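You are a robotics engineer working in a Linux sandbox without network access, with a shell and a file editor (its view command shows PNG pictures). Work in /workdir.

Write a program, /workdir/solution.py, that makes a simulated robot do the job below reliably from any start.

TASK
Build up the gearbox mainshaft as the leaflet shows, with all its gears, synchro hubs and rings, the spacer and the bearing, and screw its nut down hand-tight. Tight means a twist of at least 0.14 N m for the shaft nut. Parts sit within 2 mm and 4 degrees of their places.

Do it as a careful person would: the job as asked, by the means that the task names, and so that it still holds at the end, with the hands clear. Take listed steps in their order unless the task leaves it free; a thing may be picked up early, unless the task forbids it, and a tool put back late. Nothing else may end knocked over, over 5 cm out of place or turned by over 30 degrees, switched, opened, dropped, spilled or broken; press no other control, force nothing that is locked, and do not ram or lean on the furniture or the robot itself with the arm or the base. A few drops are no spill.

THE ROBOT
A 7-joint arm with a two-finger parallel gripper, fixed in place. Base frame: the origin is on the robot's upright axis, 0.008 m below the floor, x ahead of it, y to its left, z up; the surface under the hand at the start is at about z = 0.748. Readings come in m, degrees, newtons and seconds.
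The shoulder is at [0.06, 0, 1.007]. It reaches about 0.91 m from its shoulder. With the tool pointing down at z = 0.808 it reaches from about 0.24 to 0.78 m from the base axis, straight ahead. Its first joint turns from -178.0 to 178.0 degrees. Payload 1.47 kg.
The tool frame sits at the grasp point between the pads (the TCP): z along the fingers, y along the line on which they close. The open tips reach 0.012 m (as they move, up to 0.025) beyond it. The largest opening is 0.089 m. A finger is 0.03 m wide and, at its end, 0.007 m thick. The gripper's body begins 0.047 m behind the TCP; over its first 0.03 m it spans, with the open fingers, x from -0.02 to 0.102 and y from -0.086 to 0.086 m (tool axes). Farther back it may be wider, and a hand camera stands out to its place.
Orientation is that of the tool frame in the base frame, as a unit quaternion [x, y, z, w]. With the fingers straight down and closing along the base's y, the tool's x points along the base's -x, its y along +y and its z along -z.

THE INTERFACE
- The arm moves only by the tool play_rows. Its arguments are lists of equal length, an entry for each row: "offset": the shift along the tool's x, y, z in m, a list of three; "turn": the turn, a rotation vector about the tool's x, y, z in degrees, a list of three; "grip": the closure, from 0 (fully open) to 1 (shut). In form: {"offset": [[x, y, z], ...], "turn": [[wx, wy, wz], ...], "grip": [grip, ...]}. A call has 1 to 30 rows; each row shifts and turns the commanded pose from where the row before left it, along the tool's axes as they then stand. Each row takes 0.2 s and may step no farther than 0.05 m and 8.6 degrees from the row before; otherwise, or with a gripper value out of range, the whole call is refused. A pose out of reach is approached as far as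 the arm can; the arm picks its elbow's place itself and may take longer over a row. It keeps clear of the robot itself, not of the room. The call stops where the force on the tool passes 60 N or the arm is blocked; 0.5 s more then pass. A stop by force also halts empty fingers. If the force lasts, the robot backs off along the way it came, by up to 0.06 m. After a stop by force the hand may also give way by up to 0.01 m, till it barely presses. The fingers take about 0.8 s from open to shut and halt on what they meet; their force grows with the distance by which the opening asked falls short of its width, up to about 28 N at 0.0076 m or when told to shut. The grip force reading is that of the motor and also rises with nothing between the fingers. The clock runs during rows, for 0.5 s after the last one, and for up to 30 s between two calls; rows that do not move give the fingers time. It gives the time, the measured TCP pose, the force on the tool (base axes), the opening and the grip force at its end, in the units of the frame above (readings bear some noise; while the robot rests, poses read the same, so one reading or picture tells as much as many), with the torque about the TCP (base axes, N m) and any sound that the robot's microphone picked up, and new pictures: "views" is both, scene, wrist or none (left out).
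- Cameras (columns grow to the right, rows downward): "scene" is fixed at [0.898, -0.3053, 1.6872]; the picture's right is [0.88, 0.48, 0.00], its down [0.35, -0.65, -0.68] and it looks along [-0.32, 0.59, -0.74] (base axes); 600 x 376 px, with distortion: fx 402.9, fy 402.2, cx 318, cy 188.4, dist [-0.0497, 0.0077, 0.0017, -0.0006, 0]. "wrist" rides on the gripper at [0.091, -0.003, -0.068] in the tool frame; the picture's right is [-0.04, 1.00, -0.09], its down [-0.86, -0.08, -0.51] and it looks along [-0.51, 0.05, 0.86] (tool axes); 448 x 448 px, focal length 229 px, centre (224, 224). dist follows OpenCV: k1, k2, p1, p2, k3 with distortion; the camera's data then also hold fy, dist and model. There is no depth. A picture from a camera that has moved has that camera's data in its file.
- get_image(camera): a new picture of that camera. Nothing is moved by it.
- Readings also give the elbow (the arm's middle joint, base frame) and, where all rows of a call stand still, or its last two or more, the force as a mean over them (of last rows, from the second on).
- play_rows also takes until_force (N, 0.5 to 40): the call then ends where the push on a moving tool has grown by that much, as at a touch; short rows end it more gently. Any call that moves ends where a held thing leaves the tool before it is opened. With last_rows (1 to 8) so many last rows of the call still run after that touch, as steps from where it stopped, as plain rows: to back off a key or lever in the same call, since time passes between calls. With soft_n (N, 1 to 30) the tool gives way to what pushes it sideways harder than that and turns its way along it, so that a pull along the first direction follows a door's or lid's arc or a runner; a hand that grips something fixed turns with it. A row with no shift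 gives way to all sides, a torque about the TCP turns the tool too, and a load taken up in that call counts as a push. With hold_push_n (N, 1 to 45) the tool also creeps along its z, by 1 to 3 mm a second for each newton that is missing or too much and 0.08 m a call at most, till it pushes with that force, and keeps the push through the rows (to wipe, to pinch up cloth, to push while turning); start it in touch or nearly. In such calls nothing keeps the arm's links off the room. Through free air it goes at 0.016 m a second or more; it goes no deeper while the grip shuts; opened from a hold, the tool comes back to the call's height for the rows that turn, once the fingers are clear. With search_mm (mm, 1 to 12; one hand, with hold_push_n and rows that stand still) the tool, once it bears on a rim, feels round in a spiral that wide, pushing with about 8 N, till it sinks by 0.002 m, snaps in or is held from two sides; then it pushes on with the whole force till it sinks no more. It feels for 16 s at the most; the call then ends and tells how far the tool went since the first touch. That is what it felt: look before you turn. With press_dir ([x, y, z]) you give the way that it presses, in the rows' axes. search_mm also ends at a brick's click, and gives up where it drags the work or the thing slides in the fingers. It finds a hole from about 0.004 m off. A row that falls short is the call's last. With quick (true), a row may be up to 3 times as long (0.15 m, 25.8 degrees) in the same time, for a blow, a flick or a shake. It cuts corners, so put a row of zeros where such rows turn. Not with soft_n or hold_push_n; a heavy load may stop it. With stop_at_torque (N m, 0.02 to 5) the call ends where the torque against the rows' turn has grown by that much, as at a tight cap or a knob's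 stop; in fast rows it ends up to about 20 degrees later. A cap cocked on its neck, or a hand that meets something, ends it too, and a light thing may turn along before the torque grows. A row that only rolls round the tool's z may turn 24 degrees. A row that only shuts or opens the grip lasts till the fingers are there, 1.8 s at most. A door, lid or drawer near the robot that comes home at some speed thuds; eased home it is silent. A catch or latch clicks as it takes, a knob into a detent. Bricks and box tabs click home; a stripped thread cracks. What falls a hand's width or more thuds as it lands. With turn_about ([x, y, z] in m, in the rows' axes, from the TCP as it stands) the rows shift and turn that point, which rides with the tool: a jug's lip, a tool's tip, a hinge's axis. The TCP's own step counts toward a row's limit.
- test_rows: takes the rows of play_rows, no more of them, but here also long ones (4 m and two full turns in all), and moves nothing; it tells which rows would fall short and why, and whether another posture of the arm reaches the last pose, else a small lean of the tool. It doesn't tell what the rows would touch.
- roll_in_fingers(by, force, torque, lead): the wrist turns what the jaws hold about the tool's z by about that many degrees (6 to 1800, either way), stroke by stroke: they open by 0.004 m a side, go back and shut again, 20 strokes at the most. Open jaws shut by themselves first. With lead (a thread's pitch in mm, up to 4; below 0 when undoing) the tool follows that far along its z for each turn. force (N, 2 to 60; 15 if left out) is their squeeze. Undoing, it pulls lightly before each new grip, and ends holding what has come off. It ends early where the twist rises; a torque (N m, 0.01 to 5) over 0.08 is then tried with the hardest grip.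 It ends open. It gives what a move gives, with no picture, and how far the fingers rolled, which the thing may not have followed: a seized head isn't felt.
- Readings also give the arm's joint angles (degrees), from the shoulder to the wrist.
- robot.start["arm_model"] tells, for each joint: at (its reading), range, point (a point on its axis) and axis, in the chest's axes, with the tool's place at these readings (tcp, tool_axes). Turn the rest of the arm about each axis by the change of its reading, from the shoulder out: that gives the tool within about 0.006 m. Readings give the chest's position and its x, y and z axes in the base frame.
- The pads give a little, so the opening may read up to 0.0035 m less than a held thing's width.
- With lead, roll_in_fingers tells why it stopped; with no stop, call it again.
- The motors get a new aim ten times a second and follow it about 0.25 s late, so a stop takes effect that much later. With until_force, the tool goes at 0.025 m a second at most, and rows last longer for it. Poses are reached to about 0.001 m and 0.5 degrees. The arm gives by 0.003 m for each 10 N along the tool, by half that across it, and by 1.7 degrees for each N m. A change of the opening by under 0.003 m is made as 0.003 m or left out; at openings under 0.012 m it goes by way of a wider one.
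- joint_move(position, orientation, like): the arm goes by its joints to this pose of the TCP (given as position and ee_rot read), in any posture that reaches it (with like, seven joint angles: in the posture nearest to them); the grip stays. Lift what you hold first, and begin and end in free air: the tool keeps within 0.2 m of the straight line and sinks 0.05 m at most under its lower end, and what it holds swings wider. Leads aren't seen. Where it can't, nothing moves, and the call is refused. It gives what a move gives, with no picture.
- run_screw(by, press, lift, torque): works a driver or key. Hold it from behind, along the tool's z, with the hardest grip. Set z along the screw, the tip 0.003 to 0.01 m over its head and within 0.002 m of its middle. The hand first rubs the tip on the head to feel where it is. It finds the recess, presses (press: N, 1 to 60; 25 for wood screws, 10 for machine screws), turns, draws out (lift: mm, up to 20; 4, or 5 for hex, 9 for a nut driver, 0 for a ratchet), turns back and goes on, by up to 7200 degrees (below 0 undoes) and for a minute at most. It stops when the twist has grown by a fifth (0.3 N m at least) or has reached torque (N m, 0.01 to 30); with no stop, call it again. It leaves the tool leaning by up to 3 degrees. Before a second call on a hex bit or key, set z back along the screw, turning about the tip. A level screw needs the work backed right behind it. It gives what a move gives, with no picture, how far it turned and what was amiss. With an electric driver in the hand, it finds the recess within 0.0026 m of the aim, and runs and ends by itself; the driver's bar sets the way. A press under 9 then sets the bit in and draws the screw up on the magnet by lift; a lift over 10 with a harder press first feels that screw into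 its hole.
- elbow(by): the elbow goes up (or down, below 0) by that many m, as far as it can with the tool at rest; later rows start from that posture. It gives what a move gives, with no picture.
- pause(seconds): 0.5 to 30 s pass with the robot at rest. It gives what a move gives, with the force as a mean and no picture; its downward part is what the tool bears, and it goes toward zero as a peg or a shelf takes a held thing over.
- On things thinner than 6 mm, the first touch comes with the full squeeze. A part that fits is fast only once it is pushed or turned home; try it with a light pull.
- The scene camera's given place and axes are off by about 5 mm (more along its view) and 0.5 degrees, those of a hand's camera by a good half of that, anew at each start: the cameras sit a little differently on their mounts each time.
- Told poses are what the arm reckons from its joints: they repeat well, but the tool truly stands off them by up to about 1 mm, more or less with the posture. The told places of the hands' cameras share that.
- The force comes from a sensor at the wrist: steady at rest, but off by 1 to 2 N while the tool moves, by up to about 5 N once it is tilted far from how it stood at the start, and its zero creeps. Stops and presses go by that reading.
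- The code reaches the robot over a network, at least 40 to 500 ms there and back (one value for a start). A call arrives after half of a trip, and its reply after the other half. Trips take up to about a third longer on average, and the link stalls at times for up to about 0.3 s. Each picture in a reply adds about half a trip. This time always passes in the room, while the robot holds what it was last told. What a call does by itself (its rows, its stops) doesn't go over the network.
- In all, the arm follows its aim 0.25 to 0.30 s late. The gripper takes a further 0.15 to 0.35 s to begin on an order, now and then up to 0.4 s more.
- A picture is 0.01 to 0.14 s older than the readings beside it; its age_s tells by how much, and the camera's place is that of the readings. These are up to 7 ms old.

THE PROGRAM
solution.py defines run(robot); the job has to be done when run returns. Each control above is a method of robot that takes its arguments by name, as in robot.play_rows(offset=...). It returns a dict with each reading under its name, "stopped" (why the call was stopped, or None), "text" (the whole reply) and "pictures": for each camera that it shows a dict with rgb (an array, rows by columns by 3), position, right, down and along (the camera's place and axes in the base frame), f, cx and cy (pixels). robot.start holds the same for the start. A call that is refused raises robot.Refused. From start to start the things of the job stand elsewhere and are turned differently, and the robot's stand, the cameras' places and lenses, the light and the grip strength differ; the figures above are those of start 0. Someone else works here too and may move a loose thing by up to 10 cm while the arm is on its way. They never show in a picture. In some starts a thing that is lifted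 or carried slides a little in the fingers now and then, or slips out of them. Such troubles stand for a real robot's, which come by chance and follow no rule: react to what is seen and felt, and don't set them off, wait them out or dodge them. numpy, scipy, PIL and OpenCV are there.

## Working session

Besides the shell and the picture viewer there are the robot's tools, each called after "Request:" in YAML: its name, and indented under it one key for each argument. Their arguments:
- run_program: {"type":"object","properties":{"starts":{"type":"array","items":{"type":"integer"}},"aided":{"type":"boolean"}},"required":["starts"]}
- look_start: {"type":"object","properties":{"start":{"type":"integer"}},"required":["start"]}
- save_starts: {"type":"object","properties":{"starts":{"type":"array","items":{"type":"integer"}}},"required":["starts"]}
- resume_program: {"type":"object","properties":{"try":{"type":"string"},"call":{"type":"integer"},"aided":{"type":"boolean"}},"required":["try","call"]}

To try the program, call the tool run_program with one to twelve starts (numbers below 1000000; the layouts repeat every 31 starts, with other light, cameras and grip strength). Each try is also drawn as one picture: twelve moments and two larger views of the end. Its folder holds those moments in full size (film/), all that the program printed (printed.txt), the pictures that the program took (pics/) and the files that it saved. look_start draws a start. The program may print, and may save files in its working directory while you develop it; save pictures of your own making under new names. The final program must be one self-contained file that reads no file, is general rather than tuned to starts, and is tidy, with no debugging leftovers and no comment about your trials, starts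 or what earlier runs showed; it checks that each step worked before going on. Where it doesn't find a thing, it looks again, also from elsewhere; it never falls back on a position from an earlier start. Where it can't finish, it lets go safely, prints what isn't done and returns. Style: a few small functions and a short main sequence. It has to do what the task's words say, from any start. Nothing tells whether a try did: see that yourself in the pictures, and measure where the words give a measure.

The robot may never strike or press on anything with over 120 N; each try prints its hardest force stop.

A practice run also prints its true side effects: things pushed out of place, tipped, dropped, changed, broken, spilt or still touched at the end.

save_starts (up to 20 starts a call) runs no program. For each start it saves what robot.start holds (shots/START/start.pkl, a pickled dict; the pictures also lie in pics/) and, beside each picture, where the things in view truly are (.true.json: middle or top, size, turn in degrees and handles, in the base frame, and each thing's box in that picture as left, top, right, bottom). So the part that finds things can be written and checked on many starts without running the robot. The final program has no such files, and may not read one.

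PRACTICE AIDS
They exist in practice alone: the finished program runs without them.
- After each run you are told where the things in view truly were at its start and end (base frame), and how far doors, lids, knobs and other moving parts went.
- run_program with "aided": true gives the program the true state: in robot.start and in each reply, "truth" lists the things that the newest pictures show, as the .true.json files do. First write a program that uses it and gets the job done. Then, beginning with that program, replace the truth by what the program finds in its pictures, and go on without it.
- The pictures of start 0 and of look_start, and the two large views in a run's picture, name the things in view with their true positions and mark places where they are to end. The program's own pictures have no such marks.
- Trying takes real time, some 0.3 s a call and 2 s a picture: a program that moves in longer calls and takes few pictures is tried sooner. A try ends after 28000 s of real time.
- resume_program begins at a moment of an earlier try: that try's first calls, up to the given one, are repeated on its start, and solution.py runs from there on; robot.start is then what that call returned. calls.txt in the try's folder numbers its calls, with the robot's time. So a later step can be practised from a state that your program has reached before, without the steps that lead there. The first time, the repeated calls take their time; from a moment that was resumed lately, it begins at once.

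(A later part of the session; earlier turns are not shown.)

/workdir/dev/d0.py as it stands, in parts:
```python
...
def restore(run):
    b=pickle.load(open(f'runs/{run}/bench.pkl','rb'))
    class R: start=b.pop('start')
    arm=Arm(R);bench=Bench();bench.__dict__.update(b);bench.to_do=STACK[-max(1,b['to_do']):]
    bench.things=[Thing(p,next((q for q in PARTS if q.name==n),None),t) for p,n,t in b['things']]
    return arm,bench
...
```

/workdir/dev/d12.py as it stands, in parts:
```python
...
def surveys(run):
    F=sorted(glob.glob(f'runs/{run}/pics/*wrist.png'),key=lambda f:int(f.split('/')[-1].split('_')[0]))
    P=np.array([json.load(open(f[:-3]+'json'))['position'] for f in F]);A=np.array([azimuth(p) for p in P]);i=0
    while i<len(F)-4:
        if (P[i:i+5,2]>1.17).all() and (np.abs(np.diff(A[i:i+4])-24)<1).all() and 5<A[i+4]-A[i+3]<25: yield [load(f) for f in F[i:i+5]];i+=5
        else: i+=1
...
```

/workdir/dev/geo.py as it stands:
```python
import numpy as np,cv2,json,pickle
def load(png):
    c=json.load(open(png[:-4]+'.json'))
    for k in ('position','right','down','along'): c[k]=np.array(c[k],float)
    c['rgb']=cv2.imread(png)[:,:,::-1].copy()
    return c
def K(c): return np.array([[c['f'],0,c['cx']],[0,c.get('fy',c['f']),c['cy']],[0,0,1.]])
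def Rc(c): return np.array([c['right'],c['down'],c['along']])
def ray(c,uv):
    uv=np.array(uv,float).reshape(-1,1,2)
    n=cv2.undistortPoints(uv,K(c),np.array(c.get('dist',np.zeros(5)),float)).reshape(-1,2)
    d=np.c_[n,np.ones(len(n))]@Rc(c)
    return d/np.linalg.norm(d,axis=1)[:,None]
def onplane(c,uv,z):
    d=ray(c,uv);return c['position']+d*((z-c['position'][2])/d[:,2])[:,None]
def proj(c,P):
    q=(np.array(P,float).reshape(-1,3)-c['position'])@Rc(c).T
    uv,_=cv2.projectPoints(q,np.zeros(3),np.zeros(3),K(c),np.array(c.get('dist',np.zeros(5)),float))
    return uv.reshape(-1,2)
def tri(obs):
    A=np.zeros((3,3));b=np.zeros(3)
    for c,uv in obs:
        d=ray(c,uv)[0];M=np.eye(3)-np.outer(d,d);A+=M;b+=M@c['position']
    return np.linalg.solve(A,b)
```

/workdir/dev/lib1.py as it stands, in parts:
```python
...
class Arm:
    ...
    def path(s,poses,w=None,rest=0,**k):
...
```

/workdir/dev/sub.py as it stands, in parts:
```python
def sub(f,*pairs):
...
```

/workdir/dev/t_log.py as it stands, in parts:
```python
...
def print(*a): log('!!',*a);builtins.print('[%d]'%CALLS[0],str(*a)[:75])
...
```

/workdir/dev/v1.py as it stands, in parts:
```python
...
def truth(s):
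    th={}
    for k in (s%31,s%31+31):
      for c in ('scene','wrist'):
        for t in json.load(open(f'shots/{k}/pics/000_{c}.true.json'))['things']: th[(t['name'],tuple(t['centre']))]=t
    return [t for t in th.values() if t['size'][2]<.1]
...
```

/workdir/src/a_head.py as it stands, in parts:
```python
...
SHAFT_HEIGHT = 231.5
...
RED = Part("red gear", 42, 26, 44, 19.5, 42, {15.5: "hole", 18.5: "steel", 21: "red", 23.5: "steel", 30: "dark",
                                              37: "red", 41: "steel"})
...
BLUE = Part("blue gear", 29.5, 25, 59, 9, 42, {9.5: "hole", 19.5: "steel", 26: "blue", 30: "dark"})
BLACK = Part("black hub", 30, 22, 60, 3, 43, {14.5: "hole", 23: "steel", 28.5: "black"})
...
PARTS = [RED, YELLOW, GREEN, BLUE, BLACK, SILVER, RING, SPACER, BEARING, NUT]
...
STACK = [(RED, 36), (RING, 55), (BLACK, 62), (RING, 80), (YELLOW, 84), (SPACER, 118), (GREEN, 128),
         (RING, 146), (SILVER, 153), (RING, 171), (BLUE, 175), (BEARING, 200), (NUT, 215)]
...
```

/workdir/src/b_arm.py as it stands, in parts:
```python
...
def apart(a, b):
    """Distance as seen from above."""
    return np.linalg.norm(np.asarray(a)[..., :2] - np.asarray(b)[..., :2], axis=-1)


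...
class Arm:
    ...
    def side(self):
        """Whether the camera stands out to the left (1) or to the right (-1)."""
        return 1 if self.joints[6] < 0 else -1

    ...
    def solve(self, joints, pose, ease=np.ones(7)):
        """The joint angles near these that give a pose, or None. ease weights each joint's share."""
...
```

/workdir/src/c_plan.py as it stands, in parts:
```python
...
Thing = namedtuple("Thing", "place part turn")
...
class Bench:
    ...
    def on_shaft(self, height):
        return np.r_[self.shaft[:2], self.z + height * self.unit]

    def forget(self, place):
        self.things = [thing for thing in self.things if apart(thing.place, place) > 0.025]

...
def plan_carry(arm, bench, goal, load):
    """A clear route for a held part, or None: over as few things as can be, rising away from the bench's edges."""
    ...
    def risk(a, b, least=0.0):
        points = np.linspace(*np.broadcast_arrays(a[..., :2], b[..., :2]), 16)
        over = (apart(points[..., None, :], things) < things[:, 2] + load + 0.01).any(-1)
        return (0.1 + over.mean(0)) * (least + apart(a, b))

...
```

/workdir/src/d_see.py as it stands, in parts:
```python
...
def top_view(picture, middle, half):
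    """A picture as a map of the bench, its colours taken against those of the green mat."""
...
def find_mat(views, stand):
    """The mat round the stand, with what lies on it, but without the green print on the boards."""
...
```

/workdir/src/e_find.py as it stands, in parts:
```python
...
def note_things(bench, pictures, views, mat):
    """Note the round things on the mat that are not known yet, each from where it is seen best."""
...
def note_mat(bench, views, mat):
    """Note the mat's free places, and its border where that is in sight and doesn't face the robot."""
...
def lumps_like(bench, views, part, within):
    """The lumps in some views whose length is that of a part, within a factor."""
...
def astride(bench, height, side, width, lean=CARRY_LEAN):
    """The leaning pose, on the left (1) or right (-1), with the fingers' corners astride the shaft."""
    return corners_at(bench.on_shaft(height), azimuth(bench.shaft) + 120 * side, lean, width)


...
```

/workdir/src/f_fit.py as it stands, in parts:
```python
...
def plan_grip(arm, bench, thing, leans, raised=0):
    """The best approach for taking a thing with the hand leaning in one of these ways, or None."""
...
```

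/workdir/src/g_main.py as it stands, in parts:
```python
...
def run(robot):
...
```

Request:
run_program:
  starts: [2021,3007,255,258,259,264,265,267,268,272,274,278]

```text
start 2021: the program ran to its end; ended at 1321 s after 506 calls; force stops 0; side effects: none; picture: runs/039_start2021/film.png
truly, at the start (base frame, m): red ringed gear middle [0.501, 0.046, 0.747], turned 118.0 degrees; synchro ring middle [0.291, 0.315, 0.739], turned -28.0 degrees; black synchro hub middle [0.583, -0.07, 0.745], turned -173.0 degrees; synchro ring middle [0.151, 0.504, 0.739], turned 107.0 degrees; yellow ringed gear middle [0.558, 0.276, 0.751], turned 162.0 degrees; spacer collar middle [0.432, 0.231, 0.739], turned 48.0 degrees; green ringed gear middle [0.302, 0.626, 0.746], turned 29.0 degrees; synchro ring middle [0.364, 0.18, 0.739], turned 25.0 degrees; silver synchro hub middle [0.633, 0.043, 0.745], turned 127.0 degrees; synchro ring middle [0.49, 0.398, 0.739], turned -30.0 degrees; blue ringed gear middle [0.314, 0.421, 0.746], turned -141.0 degrees; ball bearing middle [0.185, 0.724, 0.741], turned -151.0 degrees; shaft nut middle [0.228, 0.404, 0.741], turned 40.0 degrees
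truly, at the end (base frame, m): red ringed gear middle [0.412, 0.351, 0.783], turned -119.0 degrees; yellow ringed gear middle [0.412, 0.351, 0.834], turned 162.0 degrees; green ringed gear middle [0.412, 0.351, 0.873], turned -1.0 degrees; synchro ring middle [0.412, 0.351, 0.909], turned -76.0 degrees; silver synchro hub middle [0.412, 0.351, 0.897], turned -180.0 degrees; blue ringed gear middle [0.412, 0.352, 0.92], turned -94.0 degrees; ball bearing middle [0.412, 0.351, 0.939], turned 158.0 degrees; shaft nut middle [0.412, 0.351, 0.954], turned -86.0 degrees
[506] The mainshaft is built up and its nut is tight.

start 3007: the program ran to its end; ended at 1579 s after 569 calls; force stops 0; side effects: none; picture: runs/039_start3007/film.png
truly, at the start (base frame, m): red ringed gear middle [0.276, 0.409, 0.761], turned -134.0 degrees; synchro ring middle [0.387, 0.649, 0.753], turned -159.0 degrees; black synchro hub middle [0.437, 0.289, 0.759], turned 135.0 degrees; synchro ring middle [0.532, 0.538, 0.753], turned -141.0 degrees; yellow ringed gear middle [0.765, 0.219, 0.765], turned 155.0 degrees; spacer collar middle [0.195, 0.513, 0.753], turned 33.0 degrees; green ringed gear middle [0.517, 0.294, 0.76], turned -20.0 degrees; synchro ring middle [0.648, 0.202, 0.753], turned -4.0 degrees; silver synchro hub middle [0.322, 0.568, 0.759], turned 26.0 degrees; synchro ring middle [0.643, 0.286, 0.753], turned -95.0 degrees; blue ringed gear middle [0.689, 0.378, 0.76], turned 116.0 degrees; ball bearing middle [0.779, 0.083, 0.755], turned -86.0 degrees; shaft nut middle [0.379, 0.465, 0.755], turned 83.0 degrees
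truly, at the end (base frame, m): red ringed gear middle [0.477, 0.413, 0.796], turned -75.0 degrees; black synchro hub middle [0.477, 0.413, 0.82], turned 148.0 degrees; yellow ringed gear middle [0.477, 0.413, 0.848], turned -168.0 degrees; green ringed gear middle [0.477, 0.413, 0.887], turned -48.0 degrees; synchro ring middle [0.477, 0.413, 0.922], turned 34.0 degrees; silver synchro hub middle [0.477, 0.413, 0.911], turned 26.0 degrees; blue ringed gear middle [0.477, 0.413, 0.934], turned 147.0 degrees; ball bearing middle [0.477, 0.413, 0.953], turned -59.0 degrees; shaft nut middle [0.477, 0.413, 0.968], turned -133.0 degrees
[166] synchro ring: stopped in row 8: the held thing left the tool; the commanded
[209] synchro ring: stopped in row 4: the held thing left the tool; the commanded
[569] The mainshaft is built up and its nut is tight.

start 255: the program ran to its end; ended at 1271 s after 501 calls; force stops 0; side effects: none; picture: runs/039_start255/film.png
truly, at the start (base frame, m): red ringed gear middle [0.264, 0.266, 0.758], turned 10.0 degrees; synchro ring middle [0.705, 0.188, 0.75], turned -150.0 degrees; black synchro hub middle [0.91, 0.022, 0.756], turned 92.0 degrees; synchro ring middle [0.404, 0.3, 0.75], turned -90.0 degrees; yellow ringed gear middle [0.543, 0.078, 0.762], turned -51.0 degrees; spacer collar middle [0.734, 0.117, 0.75], turned 68.0 degrees; green ringed gear middle [0.327, 0.4, 0.757], turned -115.0 degrees; synchro ring middle [0.145, 0.404, 0.75], turned 107.0 degrees; silver synchro hub middle [0.836, 0.05, 0.756], turned -155.0 degrees; synchro ring middle [0.71, -0.029, 0.75], turned 73.0 degrees; blue ringed gear middle [0.44, 0.164, 0.757], turned -82.0 degrees; ball bearing middle [0.874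, 0.16, 0.752], turned 14.0 degrees; shaft nut middle [0.618, 0.336, 0.752], turned 138.0 degrees
truly, at the end (base frame, m): red ringed gear middle [0.56, 0.233, 0.793], turned -123.0 degrees; yellow ringed gear middle [0.56, 0.234, 0.844], turned -70.0 degrees; green ringed gear middle [0.56, 0.233, 0.882], turned -81.0 degrees; silver synchro hub middle [0.56, 0.233, 0.905], turned -151.0 degrees; blue ringed gear middle [0.56, 0.233, 0.928], turned -139.0 degrees; ball bearing middle [0.56, 0.233, 0.947], turned 58.0 degrees; shaft nut middle [0.56, 0.233, 0.962], turned 7.0 degrees
[501] The mainshaft is built up and its nut is tight.

start 258: the program ran to its end; ended at 1404 s after 610 calls; force stops 0; side effects: none; picture: runs/039_start258/film.png
truly, at the start (base frame, m): red ringed gear middle [0.549, -0.426, 0.757], turned 96.0 degrees; synchro ring middle [0.315, -0.646, 0.749], turned 148.0 degrees; black synchro hub middle [0.679, -0.33, 0.755], turned 102.0 degrees; synchro ring middle [0.431, -0.365, 0.749], turned 131.0 degrees; yellow ringed gear middle [0.143, -0.587, 0.762], turned -121.0 degrees; spacer collar middle [0.398, -0.278, 0.749], turned 42.0 degrees; green ringed gear middle [0.064, -0.651, 0.757], turned 46.0 degrees; synchro ring middle [0.239, -0.432, 0.749], turned -70.0 degrees; silver synchro hub middle [0.63, -0.235, 0.755], turned -100.0 degrees; synchro ring middle [0.104, -0.495, 0.749], turned 80.0 degrees; blue ringed gear middle [-0.04, -0.734, 0.757], turned -41.0 degrees; ball bearing middle [0.46, -0.468, 0.751], turned 57.0 degrees; shaft nut middle [0.463, -0.312, 0.751], turned 119.0 degrees
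truly, at the end (base frame, m): red ringed gear middle [0.307, -0.538, 0.796], turned 81.0 degrees; yellow ringed gear middle [0.307, -0.538, 0.852], turned -133.0 degrees; green ringed gear middle [0.308, -0.538, 0.895], turned 70.0 degrees; silver synchro hub middle [0.308, -0.538, 0.92], turned -148.0 degrees; synchro ring middle [0.307, -0.539, 0.933], turned 36.0 degrees; blue ringed gear middle [0.308, -0.538, 0.946], turned -28.0 degrees; ball bearing middle [0.308, -0.538, 0.967], turned 48.0 degrees; shaft nut middle [0.308, -0.538, 0.983], turned -53.0 degrees; mainshaft chart middle [0.317, -0.875, 0.867], turned -137.0 degrees
[559] shaft nut: stopped in row 8: the held thing left the tool; the commanded po
[610] The mainshaft is built up and its nut is tight.

start 259: the program ran to its end; ended at 1328 s after 493 calls; force stops 0; side effects: none; picture: runs/039_start259/film.png
truly, at the start (base frame, m): red ringed gear middle [0.671, 0.273, 0.756], turned -120.0 degrees; synchro ring middle [0.35, 0.41, 0.748], turned -158.0 degrees; black synchro hub middle [0.126, 0.531, 0.754], turned 2.0 degrees; synchro ring middle [0.008, 0.536, 0.748], turned -143.0 degrees; yellow ringed gear middle [0.854, 0.099, 0.761], turned 57.0 degrees; spacer collar middle [0.197, 0.508, 0.748], turned 128.0 degrees; green ringed gear middle [0.332, 0.493, 0.756], turned 46.0 degrees; synchro ring middle [0.491, 0.253, 0.748], turned 35.0 degrees; silver synchro hub middle [0.429, 0.303, 0.754], turned 103.0 degrees; synchro ring middle [0.551, 0.336, 0.748], turned -64.0 degrees; blue ringed gear middle [0.197, 0.661, 0.756], turned -165.0 degrees; ball bearing middle [0.685, 0.123, 0.75], turned 103.0 degrees; shaft nut middle [0.617, 0.368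, 0.75], turned 29.0 degrees
truly, at the end (base frame, m): red ringed gear middle [0.471, 0.418, 0.794], turned -97.0 degrees; yellow ringed gear middle [0.471, 0.418, 0.849], turned 67.0 degrees; green ringed gear middle [0.472, 0.418, 0.89], turned 57.0 degrees; synchro ring middle [0.471, 0.418, 0.928], turned -14.0 degrees; silver synchro hub middle [0.471, 0.418, 0.915], turned 87.0 degrees; blue ringed gear middle [0.472, 0.418, 0.94], turned 177.0 degrees; ball bearing middle [0.471, 0.418, 0.96], turned 136.0 degrees; shaft nut middle [0.471, 0.418, 0.976], turned 68.0 degrees; mainshaft chart middle [0.77, 0.498, 0.872], turned -27.0 degrees
[493] The mainshaft is built up and its nut is tight.

start 264: the program ran to its end; ended at 1639 s after 675 calls; force stops 0; side effects: none; picture: runs/039_start264/film.png
truly, at the start (base frame, m): red ringed gear middle [0.15, 0.531, 0.748], turned -12.0 degrees; synchro ring middle [0.181, 0.751, 0.74], turned -178.0 degrees; black synchro hub middle [0.442, 0.537, 0.746], turned -119.0 degrees; synchro ring middle [0.138, 0.658, 0.74], turned 140.0 degrees; yellow ringed gear middle [-0.06, 0.718, 0.752], turned -42.0 degrees; spacer collar middle [0.174, 0.367, 0.74], turned -149.0 degrees; green ringed gear middle [0.69, 0.153, 0.747], turned -41.0 degrees; synchro ring middle [0.498, 0.151, 0.74], turned -134.0 degrees; silver synchro hub middle [0.582, 0.22, 0.746], turned -9.0 degrees; synchro ring middle [0.41, 0.257, 0.74], turned -53.0 degrees; blue ringed gear middle [0.269, 0.332, 0.747], turned 133.0 degrees; ball bearing middle [0.557, 0.023, 0.742], turned 66.0 degrees; shaft nut middle [0.034, 0.543, 0.742], turned -103.0 degrees
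truly, at the end (base frame, m): red ringed gear middle [0.316, 0.435, 0.784], turned 15.0 degrees; yellow ringed gear middle [0.316, 0.435, 0.837], turned -69.0 degrees; green ringed gear middle [0.316, 0.436, 0.877], turned 25.0 degrees; synchro ring middle [0.315, 0.435, 0.913], turned -15.0 degrees; silver synchro hub middle [0.316, 0.435, 0.901], turned 66.0 degrees; blue ringed gear middle [0.316, 0.435, 0.925], turned 134.0 degrees; ball bearing middle [0.316, 0.435, 0.945], turned 170.0 degrees; shaft nut middle [0.316, 0.435, 0.96], turned -97.0 degrees
[223] synchro ring: stopped in row 13: the held thing left the tool; the commande
[313] spacer collar: stopped in row 1: the held thing left the tool; the commande
[382] green gear: stopped in row 9: the held thing left the tool; the commanded p
[500] synchro ring: stopped in row 4: the held thing left the tool; the commanded
[617] shaft nut: stopped in row 6: the held thing left the tool; the commanded po
[675] The mainshaft is built up and its nut is tight.

start 265: the program ran to its end; ended at 1426 s after 531 calls; force stops 1, the hardest at 63 N; side effects: none; picture: runs/039_start265/film.png
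truly, at the start (base frame, m): red ringed gear middle [0.664, 0.155, 0.752], turned 105.0 degrees; synchro ring middle [0.624, 0.327, 0.744], turned 13.0 degrees; black synchro hub middle [0.319, 0.113, 0.75], turned -59.0 degrees; synchro ring middle [0.447, 0.49, 0.744], turned -121.0 degrees; yellow ringed gear middle [0.402, -0.23, 0.756], turned -102.0 degrees; spacer collar middle [0.643, 0.036, 0.744], turned 9.0 degrees; green ringed gear middle [0.525, 0.566, 0.751], turned -74.0 degrees; synchro ring middle [0.522, 0.441, 0.744], turned 160.0 degrees; silver synchro hub middle [0.397, -0.099, 0.75], turned -112.0 degrees; synchro ring middle [0.496, 0.038, 0.744], turned -108.0 degrees; blue ringed gear middle [0.425, 0.354, 0.751], turned 148.0 degrees; ball bearing middle [0.383, 0.684, 0.746], turned -166.0 degrees; shaft nut middle [0.45, 0.146, 0.746], turned 117.0 degrees
truly, at the end (base frame, m): red ringed gear middle [0.487, 0.235, 0.79], turned 122.0 degrees; yellow ringed gear middle [0.487, 0.235, 0.845], turned 74.0 degrees; green ringed gear middle [0.487, 0.235, 0.886], turned -105.0 degrees; silver synchro hub middle [0.488, 0.235, 0.911], turned -156.0 degrees; synchro ring middle [0.488, 0.234, 0.924], turned -176.0 degrees; blue ringed gear middle [0.488, 0.235, 0.936], turned -179.0 degrees; ball bearing middle [0.487, 0.235, 0.956], turned 142.0 degrees; shaft nut middle [0.487, 0.235, 0.972], turned -39.0 degrees
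[460] shaft nut: stopped in row 4: the held thing left the tool; the commanded po
[531] The mainshaft is built up and its nut is tight.

start 267: the program ran to its end; ended at 1303 s after 529 calls; force stops 0; side effects: none; picture: runs/039_start267/film.png
truly, at the start (base frame, m): red ringed gear middle [0.575, 0.101, 0.745], turned 53.0 degrees; synchro ring middle [0.544, 0.456, 0.737], turned -166.0 degrees; black synchro hub middle [0.092, 0.636, 0.743], turned 172.0 degrees; synchro ring middle [0.3, 0.666, 0.737], turned 18.0 degrees; yellow ringed gear middle [0.703, -0.026, 0.749], turned -63.0 degrees; spacer collar middle [0.433, 0.019, 0.737], turned 123.0 degrees; green ringed gear middle [0.229, 0.456, 0.744], turned -81.0 degrees; synchro ring middle [0.426, 0.156, 0.737], turned -91.0 degrees; silver synchro hub middle [0.257, 0.37, 0.743], turned 72.0 degrees; synchro ring middle [0.503, 0.235, 0.737], turned 133.0 degrees; blue ringed gear middle [0.357, 0.497, 0.744], turned -153.0 degrees; ball bearing middle [0.145, 0.547, 0.739], turned -130.0 degrees; shaft nut middle [0.363, 0.231, 0.739], turned 86.0 degrees
truly, at the end (base frame, m): red ringed gear middle [0.401, 0.379, 0.779], turned 137.0 degrees; synchro ring middle [0.401, 0.379, 0.814], turned -174.0 degrees; black synchro hub middle [0.402, 0.379, 0.802], turned 120.0 degrees; synchro ring middle [0.402, 0.379, 0.79], turned -22.0 degrees; yellow ringed gear middle [0.401, 0.379, 0.829], turned -19.0 degrees; green ringed gear middle [0.401, 0.379, 0.867], turned -15.0 degrees; synchro ring middle [0.401, 0.379, 0.901], turned 46.0 degrees; silver synchro hub middle [0.402, 0.379, 0.889], turned 122.0 degrees; synchro ring middle [0.402, 0.379, 0.877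], turned 94.0 degrees; blue ringed gear middle [0.401, 0.379, 0.912], turned -145.0 degrees; ball bearing middle [0.401, 0.379, 0.931], turned -127.0 degrees; shaft nut middle [0.401, 0.379, 0.945], turned 6.0 degrees
[529] The mainshaft is built up and its nut is tight.

start 268: the program ran to its end; ended at 1548 s after 631 calls; force stops 0; side effects: none; picture: runs/039_start268/film.png
truly, at the start (base frame, m): red ringed gear middle [0.217, -0.469, 0.751], turned -61.0 degrees; synchro ring middle [0.377, -0.259, 0.743], turned -71.0 degrees; black synchro hub middle [0.317, -0.548, 0.749], turned 45.0 degrees; synchro ring middle [0.591, -0.157, 0.743], turned -77.0 degrees; yellow ringed gear middle [0.441, -0.168, 0.755], turned 9.0 degrees; spacer collar middle [0.195, -0.652, 0.743], turned 143.0 degrees; green ringed gear middle [0.332, -0.395, 0.751], turned -6.0 degrees; synchro ring middle [0.166, -0.723, 0.743], turned -170.0 degrees; silver synchro hub middle [0.67, -0.262, 0.749], turned -60.0 degrees; synchro ring middle [0.635, 0.026, 0.743], turned 140.0 degrees; blue ringed gear middle [0.334, -0.737, 0.751], turned -31.0 degrees; ball bearing middle [0.497, -0.519, 0.745], turned 47.0 degrees; shaft nut middle [0.523, -0.446, 0.745], turned 157.0 degrees
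truly, at the end (base frame, m): red ringed gear middle [0.399, -0.449, 0.786], turned -101.0 degrees; yellow ringed gear middle [0.4, -0.449, 0.836], turned -130.0 degrees; green ringed gear middle [0.4, -0.45, 0.874], turned 35.0 degrees; synchro ring middle [0.4, -0.45, 0.909], turned -158.0 degrees; silver synchro hub middle [0.4, -0.45, 0.897], turned -123.0 degrees; blue ringed gear middle [0.4, -0.449, 0.92], turned 7.0 degrees; ball bearing middle [0.4, -0.449, 0.939], turned 66.0 degrees; shaft nut middle [0.4, -0.449, 0.953], turned -178.0 degrees
[247] synchro ring: stopped in row 10: the held thing left the tool; the commande
[418] silver hub: stopped in row 4: the held thing left the tool; the commanded p
[517] blue gear: stopped in row 4: the held thing left the tool; the commanded po
[631] The mainshaft is built up and its nut is tight.

start 272: the program ran to its end; ended at 1956 s after 864 calls; force stops 0; side effects: gb fourth on the floor; picture: runs/039_start272/film.png
truly, at the start (base frame, m): red ringed gear middle [0.798, -0.087, 0.763], turned -157.0 degrees; synchro ring middle [0.321, 0.284, 0.755], turned 128.0 degrees; black synchro hub middle [0.136, 0.554, 0.761], turned 148.0 degrees; synchro ring middle [0.569, 0.343, 0.755], turned 7.0 degrees; yellow ringed gear middle [0.426, 0.513, 0.768], turned -5.0 degrees; spacer collar middle [0.563, 0.051, 0.755], turned 10.0 degrees; green ringed gear middle [0.648, 0.278, 0.763], turned 103.0 degrees; synchro ring middle [0.304, 0.379, 0.755], turned -60.0 degrees; silver synchro hub middle [0.227, 0.598, 0.761], turned 128.0 degrees; synchro ring middle [0.684, 0.185, 0.755], turned -136.0 degrees; blue ringed gear middle [0.393, 0.218, 0.763], turned -43.0 degrees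; ball bearing middle [0.602, 0.124, 0.757], turned -28.0 degrees; shaft nut middle [0.623, -0.019, 0.757], turned 162.0 degrees
truly, at the end (base frame, m): red ringed gear middle [0.53, 0.233, 0.802], turned -103.0 degrees; synchro ring middle [0.529, 0.234, 0.84], turned -140.0 degrees; black synchro hub middle [0.529, 0.234, 0.828], turned 71.0 degrees; yellow ringed gear middle [0.529, 0.234, 0.858], turned 88.0 degrees; green ringed gear middle [0.53, 0.233, 0.9], turned 140.0 degrees; synchro ring middle [0.53, 0.233, 0.814], turned -180.0 degrees; silver synchro hub middle [0.53, 0.233, 0.925], turned 129.0 degrees; synchro ring middle [0.53, 0.233, 0.938], turned -123.0 degrees; ball bearing middle [0.602, 0.124, 0.757], turned -28.0 degrees; shaft nut middle [0.623, -0.019, 0.757], turned 162.0 degrees
[248] yellow gear: stopped in row 12: the held thing left the tool; the commanded
[357] yellow gear: the jaws missed it
[613] silver hub: stopped in row 18: the held thing left the tool; the commanded 
[714] blue gear: stopped in row 21: the held thing left the tool; the commanded p
[863] Giving up: the blue gear is not to be found lying where the hand can take i
[863] Not done: blue gear, ball bearing, shaft nut.

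start 274: the program did not end by itself; ended at 331 s after 138 calls; force stops 0; side effects: gb first is still touched; picture: runs/039_start274/film.png
truly, at the start (base frame, m): red ringed gear middle [0.417, 0.571, 0.762], turned -71.0 degrees; synchro ring middle [0.257, 0.264, 0.754], turned -101.0 degrees; black synchro hub middle [0.381, -0.11, 0.76], turned 110.0 degrees; synchro ring middle [0.539, 0.327, 0.754], turned 24.0 degrees; yellow ringed gear middle [0.474, -0.09, 0.766], turned -99.0 degrees; spacer collar middle [0.329, 0.133, 0.754], turned -151.0 degrees; green ringed gear middle [0.555, 0.214, 0.761], turned -97.0 degrees; synchro ring middle [0.372, 0.025, 0.754], turned 67.0 degrees; silver synchro hub middle [0.265, 0.556, 0.76], turned 179.0 degrees; synchro ring middle [0.448, -0.01, 0.754], turned -134.0 degrees; blue ringed gear middle [0.561, 0.066, 0.761], turned -120.0 degrees; ball bearing middle [0.405, 0.459, 0.756], turned -66.0 degrees; shaft nut middle [0.294, 0.453, 0.756], turned 158.0 degrees
truly, at the end (base frame, m): red ringed gear middle [0.416, 0.571, 0.816], turned -71.0 degrees; black synchro hub middle [0.381, -0.11, 0.76], turned 110.0 degrees; synchro ring middle [0.539, 0.327, 0.754], turned 24.0 degrees; yellow ringed gear middle [0.474, -0.09, 0.766], turned -99.0 degrees; spacer collar middle [0.329, 0.133, 0.754], turned -151.0 degrees; green ringed gear middle [0.555, 0.214, 0.761], turned -97.0 degrees; synchro ring middle [0.372, 0.025, 0.754], turned 67.0 degrees; silver synchro hub middle [0.265, 0.556, 0.76], turned 179.0 degrees; synchro ring middle [0.448, -0.01, 0.754], turned -134.0 degrees; blue ringed gear middle [0.561, 0.066, 0.761], turned -120.0 degrees; shaft nut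 middle [0.294, 0.453, 0.756], turned 158.0 degrees; leaflet middle [0.675, 0.61, 0.876], turned -64.0 degrees

start 278: the program ran to its end; ended at 1281 s after 484 calls; force stops 0; side effects: none; picture: runs/039_start278/film.png
truly, at the start (base frame, m): red ringed gear middle [0.436, 0.28, 0.761], turned 109.0 degrees; synchro ring middle [0.448, 0.112, 0.753], turned 128.0 degrees; black synchro hub middle [0.791, 0.148, 0.759], turned 36.0 degrees; synchro ring middle [0.241, 0.276, 0.753], turned 177.0 degrees; yellow ringed gear middle [0.578, 0.014, 0.766], turned -28.0 degrees; spacer collar middle [0.521, 0.085, 0.753], turned -94.0 degrees; green ringed gear middle [0.717, -0.101, 0.761], turned -49.0 degrees; synchro ring middle [0.846, -0.082, 0.753], turned -34.0 degrees; silver synchro hub middle [0.266, 0.382, 0.759], turned 154.0 degrees; synchro ring middle [0.648, 0.296, 0.753], turned 136.0 degrees; blue ringed gear middle [0.35, 0.5, 0.761], turned 167.0 degrees; ball bearing middle [0.841, -0.199, 0.755], turned 92.0 degrees; shaft nut middle [0.765, 0.012, 0.755], turned -83.0 degrees
truly, at the end (base frame, m): red ringed gear middle [0.588, 0.186, 0.799], turned 156.0 degrees; yellow ringed gear middle [0.588, 0.186, 0.852], turned -50.0 degrees; green ringed gear middle [0.588, 0.186, 0.893], turned -24.0 degrees; synchro ring middle [0.588, 0.187, 0.93], turned 11.0 degrees; silver synchro hub middle [0.588, 0.186, 0.917], turned -158.0 degrees; blue ringed gear middle [0.588, 0.187, 0.941], turned 150.0 degrees; ball bearing middle [0.588, 0.187, 0.962], turned 148.0 degrees; shaft nut middle [0.588, 0.187, 0.977], turned 176.0 degrees
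[484] The mainshaft is built up and its nut is tight.
```

```bash
cd /workdir; cat runs/039_start274/printed.txt; echo ---; cat runs/039_start274/log.txt; echo ---; tail -8 runs/039_start274/calls.txt; ls -la --time-style=full-iso runs/039_start274 | head; python3 - <<'E'
import glob,numpy as np
for f in sorted(glob.glob('runs/03[6-9]*/calls.txt')):
    L=[l.split() for l in open(f)];t=np.array([float(l[1]) for l in L]);d=np.diff(t)
    k=[(int(i+2),round(d[i])) for i in np.argsort(-d) if L[i+1][3]!='roll_in_fingers'][:3]
    if k[0][1]>16: print(f[5:-10],k)
E
```

```text
---
[133] pick red gear r 0.67 aside -130 lean 42 room 15 corner 0.0 False
[137]   width 43.9
---
131 317.3 s play_rows
132 318.4 s play_rows
133 323.1 s play_rows
134 324.1 s play_rows
135 325.2 s play_rows
136 326.3 s play_rows
137 328.7 s play_rows
138 330.4 s play_rows
total 1616
drwxr-xr-x   4 agent agent    4096 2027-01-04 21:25:15.881347446 +0000 .
drwxr-xr-x 169 agent agent    4096 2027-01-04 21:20:30.129335394 +0000 ..
-rw-r--r--   1 agent agent    2914 1970-01-01 00:00:00.000000000 +0000 calls.txt
drwxr-xr-x   2 agent agent    4096 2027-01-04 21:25:13.845347360 +0000 film
-rw-r--r--   1 agent agent 1565102 1970-01-01 00:00:00.000000000 +0000 film.png
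-rw-r--r--   1 agent agent      90 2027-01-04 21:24:22.069345177 +0000 log.txt
drwxr-xr-x   2 agent agent    4096 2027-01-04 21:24:06.310462699 +0000 pics
-rw-r--r--   1 agent agent       0 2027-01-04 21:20:10.528846835 +0000 printed.txt
-rw-r--r--   1 agent agent   58984 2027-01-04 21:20:10.242890191 +0000 solution.py
039_start259 [(121, 18), (164, 16), (258, 14)]
039_start267 [(131, 18), (147, 14), (315, 14)]
039_start274 [(124, 17), (15, 7), (55, 5)]
039_start3007 [(250, 17), (121, 16), (166, 16)]
```

```bash
cd /workdir && grep -A9 'pick blue' runs/039_start272/log.txt | cut -c1-190; echo; for f in runs/039_*/log.txt; do echo $f $(grep -c POCKET $f) $(grep -c REFUSED $f) $(grep -c 'route None' $f) $(grep -c 'set down' $f); done
```

```text
[709] pick blue gear r 0.36 aside -43 lean 42 room 21 corner 0.0 False
[712]   width 59.0
[713]   route [0.16 0.16 0.16 0.  ]
[714] STOP stopped in row 21: the held thing left the tool; the commanded pose is now the measured one [0.515 0.225 1.05 ]
[714] SOUND thud, thud
[714] !! blue gear: stopped in row 21: the held thing left the tool; the commanded pose is now the measured one
[721]   top off by -8.9
[863] !! Giving up: the blue gear is not to be found lying where the hand can take it
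[863] !! Not done: blue gear, ball bearing, shaft nut.
[863] 0.750221639419557 0.0010729086850127124 [0.53  0.234 0.75 ] (-0.0024410000785438928-0.0016949670890708491j)

runs/039_start2021/log.txt 1 0 0 1
runs/039_start255/log.txt 0 0 1 1
runs/039_start258/log.txt 1 0 0 1
runs/039_start259/log.txt 0 0 0 0
runs/039_start264/log.txt 0 0 0 0
runs/039_start265/log.txt 0 0 0 0
runs/039_start267/log.txt 0 0 0 1
runs/039_start268/log.txt 0 0 0 0
runs/039_start272/log.txt 0 1 0 0
runs/039_start274/log.txt 0 0 0 0
runs/039_start278/log.txt 0 0 0 0
runs/039_start3007/log.txt 0 0 0 0
```

```bash
cd /workdir && free -m | head -2; cat /sys/fs/cgroup/memory.max /sys/fs/cgroup/memory.peak /sys/fs/cgroup/memory.events 2>/dev/null; dmesg 2>/dev/null | grep -i -E 'oom|killed' | tail -3; cat > dev/d15.py <<'E'
from d12 import *
import time,tracemalloc,cProfile,pstats
arm,b=restore('033_start26');pics=next(surveys('039_start274'));b.things=[];b.fence=[];b.to_do=list(STACK)
def timed(name,f):
    t=time.process_time();r=f();t=time.process_time()-t
    tracemalloc.start();f();print(name,'%.1f s, %d MB'%(t,tracemalloc.get_traced_memory()[1]/1e6));tracemalloc.stop();return r
def sv():
    vs=[top_view(p,b.on_shaft(0),.75) for p in pics];m=find_mat(vs,b.shaft);note_things(b,pics,vs,m);note_mat(b,vs,m)
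timed('survey',sv)
key={'red':0,'yel':1,'gre':2,'blu':3,'bla':4,'sil':5,'syn':6,'spa':7,'bal':8,'sha':9}
b.things=[]
for t in truth(26): b.forget(t['centre']);b.things.append(Thing(np.array(t['centre']),PARTS[key[t['name'][:3]]],t['yaw']))
timed('13 grips',lambda:[plan_grip(arm,b,t,[t.part.lean]) for t in b.things])
if sys.argv[1:]:
    cProfile.run('[plan_grip(arm,b,t,[t.part.lean]) for t in b.things]','/tmp/prof');pstats.Stats('/tmp/prof').sort_stats('cumtime').print_stats(16)
for t in list(b.things):
  if t.part in (RED,BLACK):
    a=plan_grip(arm,b,t,[t.part.lean]);b.forget(t.place);arm.pose=a.route[1];arm.joints=arm.solve(a.last_joints,arm.pose);arm.opening=.044
    goal=astride(b,SHAFT_HEIGHT+35,arm.side(),.044,42)
    print('spots',(apart(b.free,arm.pose)+apart(b.free,goal)-apart(arm.pose,goal)<.3).sum())
    print(np.array(timed('carry',lambda:plan_carry(arm,b,goal,.042)))[:2,:2].ravel())
E
python3 dev/d15.py p | cut -c1-130 | grep -v '^$'
```

```text
               total        used        free      shared  buff/cache   available
Mem:            3984         355        3493          13         373        3629
survey 3.7 s, 145 MB
13 grips 4.9 s, 1 MB
Mon Jan  4 21:49:33 2027    /tmp/prof
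         2636302 function calls (2636200 primitive calls) in 5.824 seconds
   Ordered by: cumulative time
   List reduced from 134 to 16 due to restriction <16>
   ncalls  tottime  percall  cumtime  percall filename:lineno(function)
        1    0.000    0.000    5.824    5.824 {built-in method builtins.exec}
        1    0.000    0.000    5.823    5.823 <string>:1(<module>)
       13    0.002    0.000    5.823    0.448 <string>:891(plan_grip)
      279    0.021    0.000    5.794    0.021 <string>:341(plan_approach)
      457    0.449    0.001    3.271    0.007 <string>:324(rehearse)
     2393    0.322    0.000    1.934    0.001 <string>:243(solve)
      457    0.646    0.001    1.851    0.004 <string>:299(obstacles)
     8033    0.374    0.000    1.056    0.000 <string>:93(apart)
   196441    0.616    0.000    0.706    0.000 <string>:84(level)
     8732    0.610    0.000    0.689    0.000 <string>:232(links)
    53428    0.638    0.000    0.638    0.000 {method 'reduce' of 'numpy.ufunc' objects}
   186748    0.412    0.000    0.412    0.000 <string>:88(azimuth)
     2092    0.070    0.000    0.397    0.000 <string>:311(spheres)
spots 109
carry 4.6 s, 588 MB
[0.4692 0.5028 0.5092 0.4228]
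spots 115
carry 0.9 s, 644 MB
[ 0.3797 -0.1115  0.3797 -0.1115]
```

```bash
cd /workdir && python3 - <<'E'
import sys;sys.path.insert(0,'dev')
from sub import sub
sub('src/c_plan.py',("        over = (apart(points[..., None, :], things) < things[:, 2] + load + 0.01).any(-1)\n","        over = sum(apart(points, thing) < thing[2] + load + 0.01 for thing in things) > 0\n"))
sub('src/b_arm.py',("    return np.linalg.norm(np.asarray(a)[..., :2] - np.asarray(b)[..., :2], axis=-1)\n","    a, b = np.asarray(a), np.asarray(b)\n    return np.sqrt((a[..., 0] - b[..., 0]) ** 2 + (a[..., 1] - b[..., 1]) ** 2)\n"))
open('dev/d15.py','a').write('''
timed('stray',lambda:lumps_like(b,[top_view(p,b.on_shaft(20),.75) for p in pics],BLUE,2.3))
import resource;print('rss MB',resource.getrusage(0).ru_maxrss/1e3)
''')
E
python3 dev/d15.py; grep -B6 -A3 'jaws missed' runs/039_start272/log.txt | cut -c1-150; sh dev/mk.sh
```

```text
survey 2.9 s, 145 MB
13 grips 3.9 s, 0 MB
spots 109
carry 0.1 s, 7 MB
[0.4692 0.5028 0.5092 0.4228]
spots 115
carry 0.2 s, 8 MB
[ 0.3797 -0.1115  0.3797 -0.1115]
stray 1.8 s, 145 MB
rss MB 270.22
[248] !! yellow gear: stopped in row 12: the held thing left the tool; the commanded pose is now the measured one
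[256]   top off by -7.3
[342]   stray? [0.403 0.258 0.778] Lump(place=array([0.405, 0.256, 0.766]), width=np.float64(0.05132232603578191), length=np.float64(0.085569614085458
[347]   stray? [0.405 0.256 0.766] Lump(place=array([0.402, 0.257, 0.766]), width=np.float64(0.05320002979157373), length=np.float64(0.086347950055718
[354] pick yellow gear r 0.43 aside 40 lean 40 room 5 corner 0.0 False
[356]   width 49.9
[357] !! yellow gear: the jaws missed it
[364]   top off by -7.9
[454]   stray? [0.398 0.242 0.778] Lump(place=array([0.397, 0.241, 0.766]), width=np.float64(0.07939524269094071), length=np.float64(0.079395242690940
[459]   stray? [0.399 0.242 0.766] Lump(place=array([0.396, 0.242, 0.766]), width=np.float64(0.07939524269094071), length=np.float64(0.079395242690940
unused: {'time'} lines 1230 long [1230]
```

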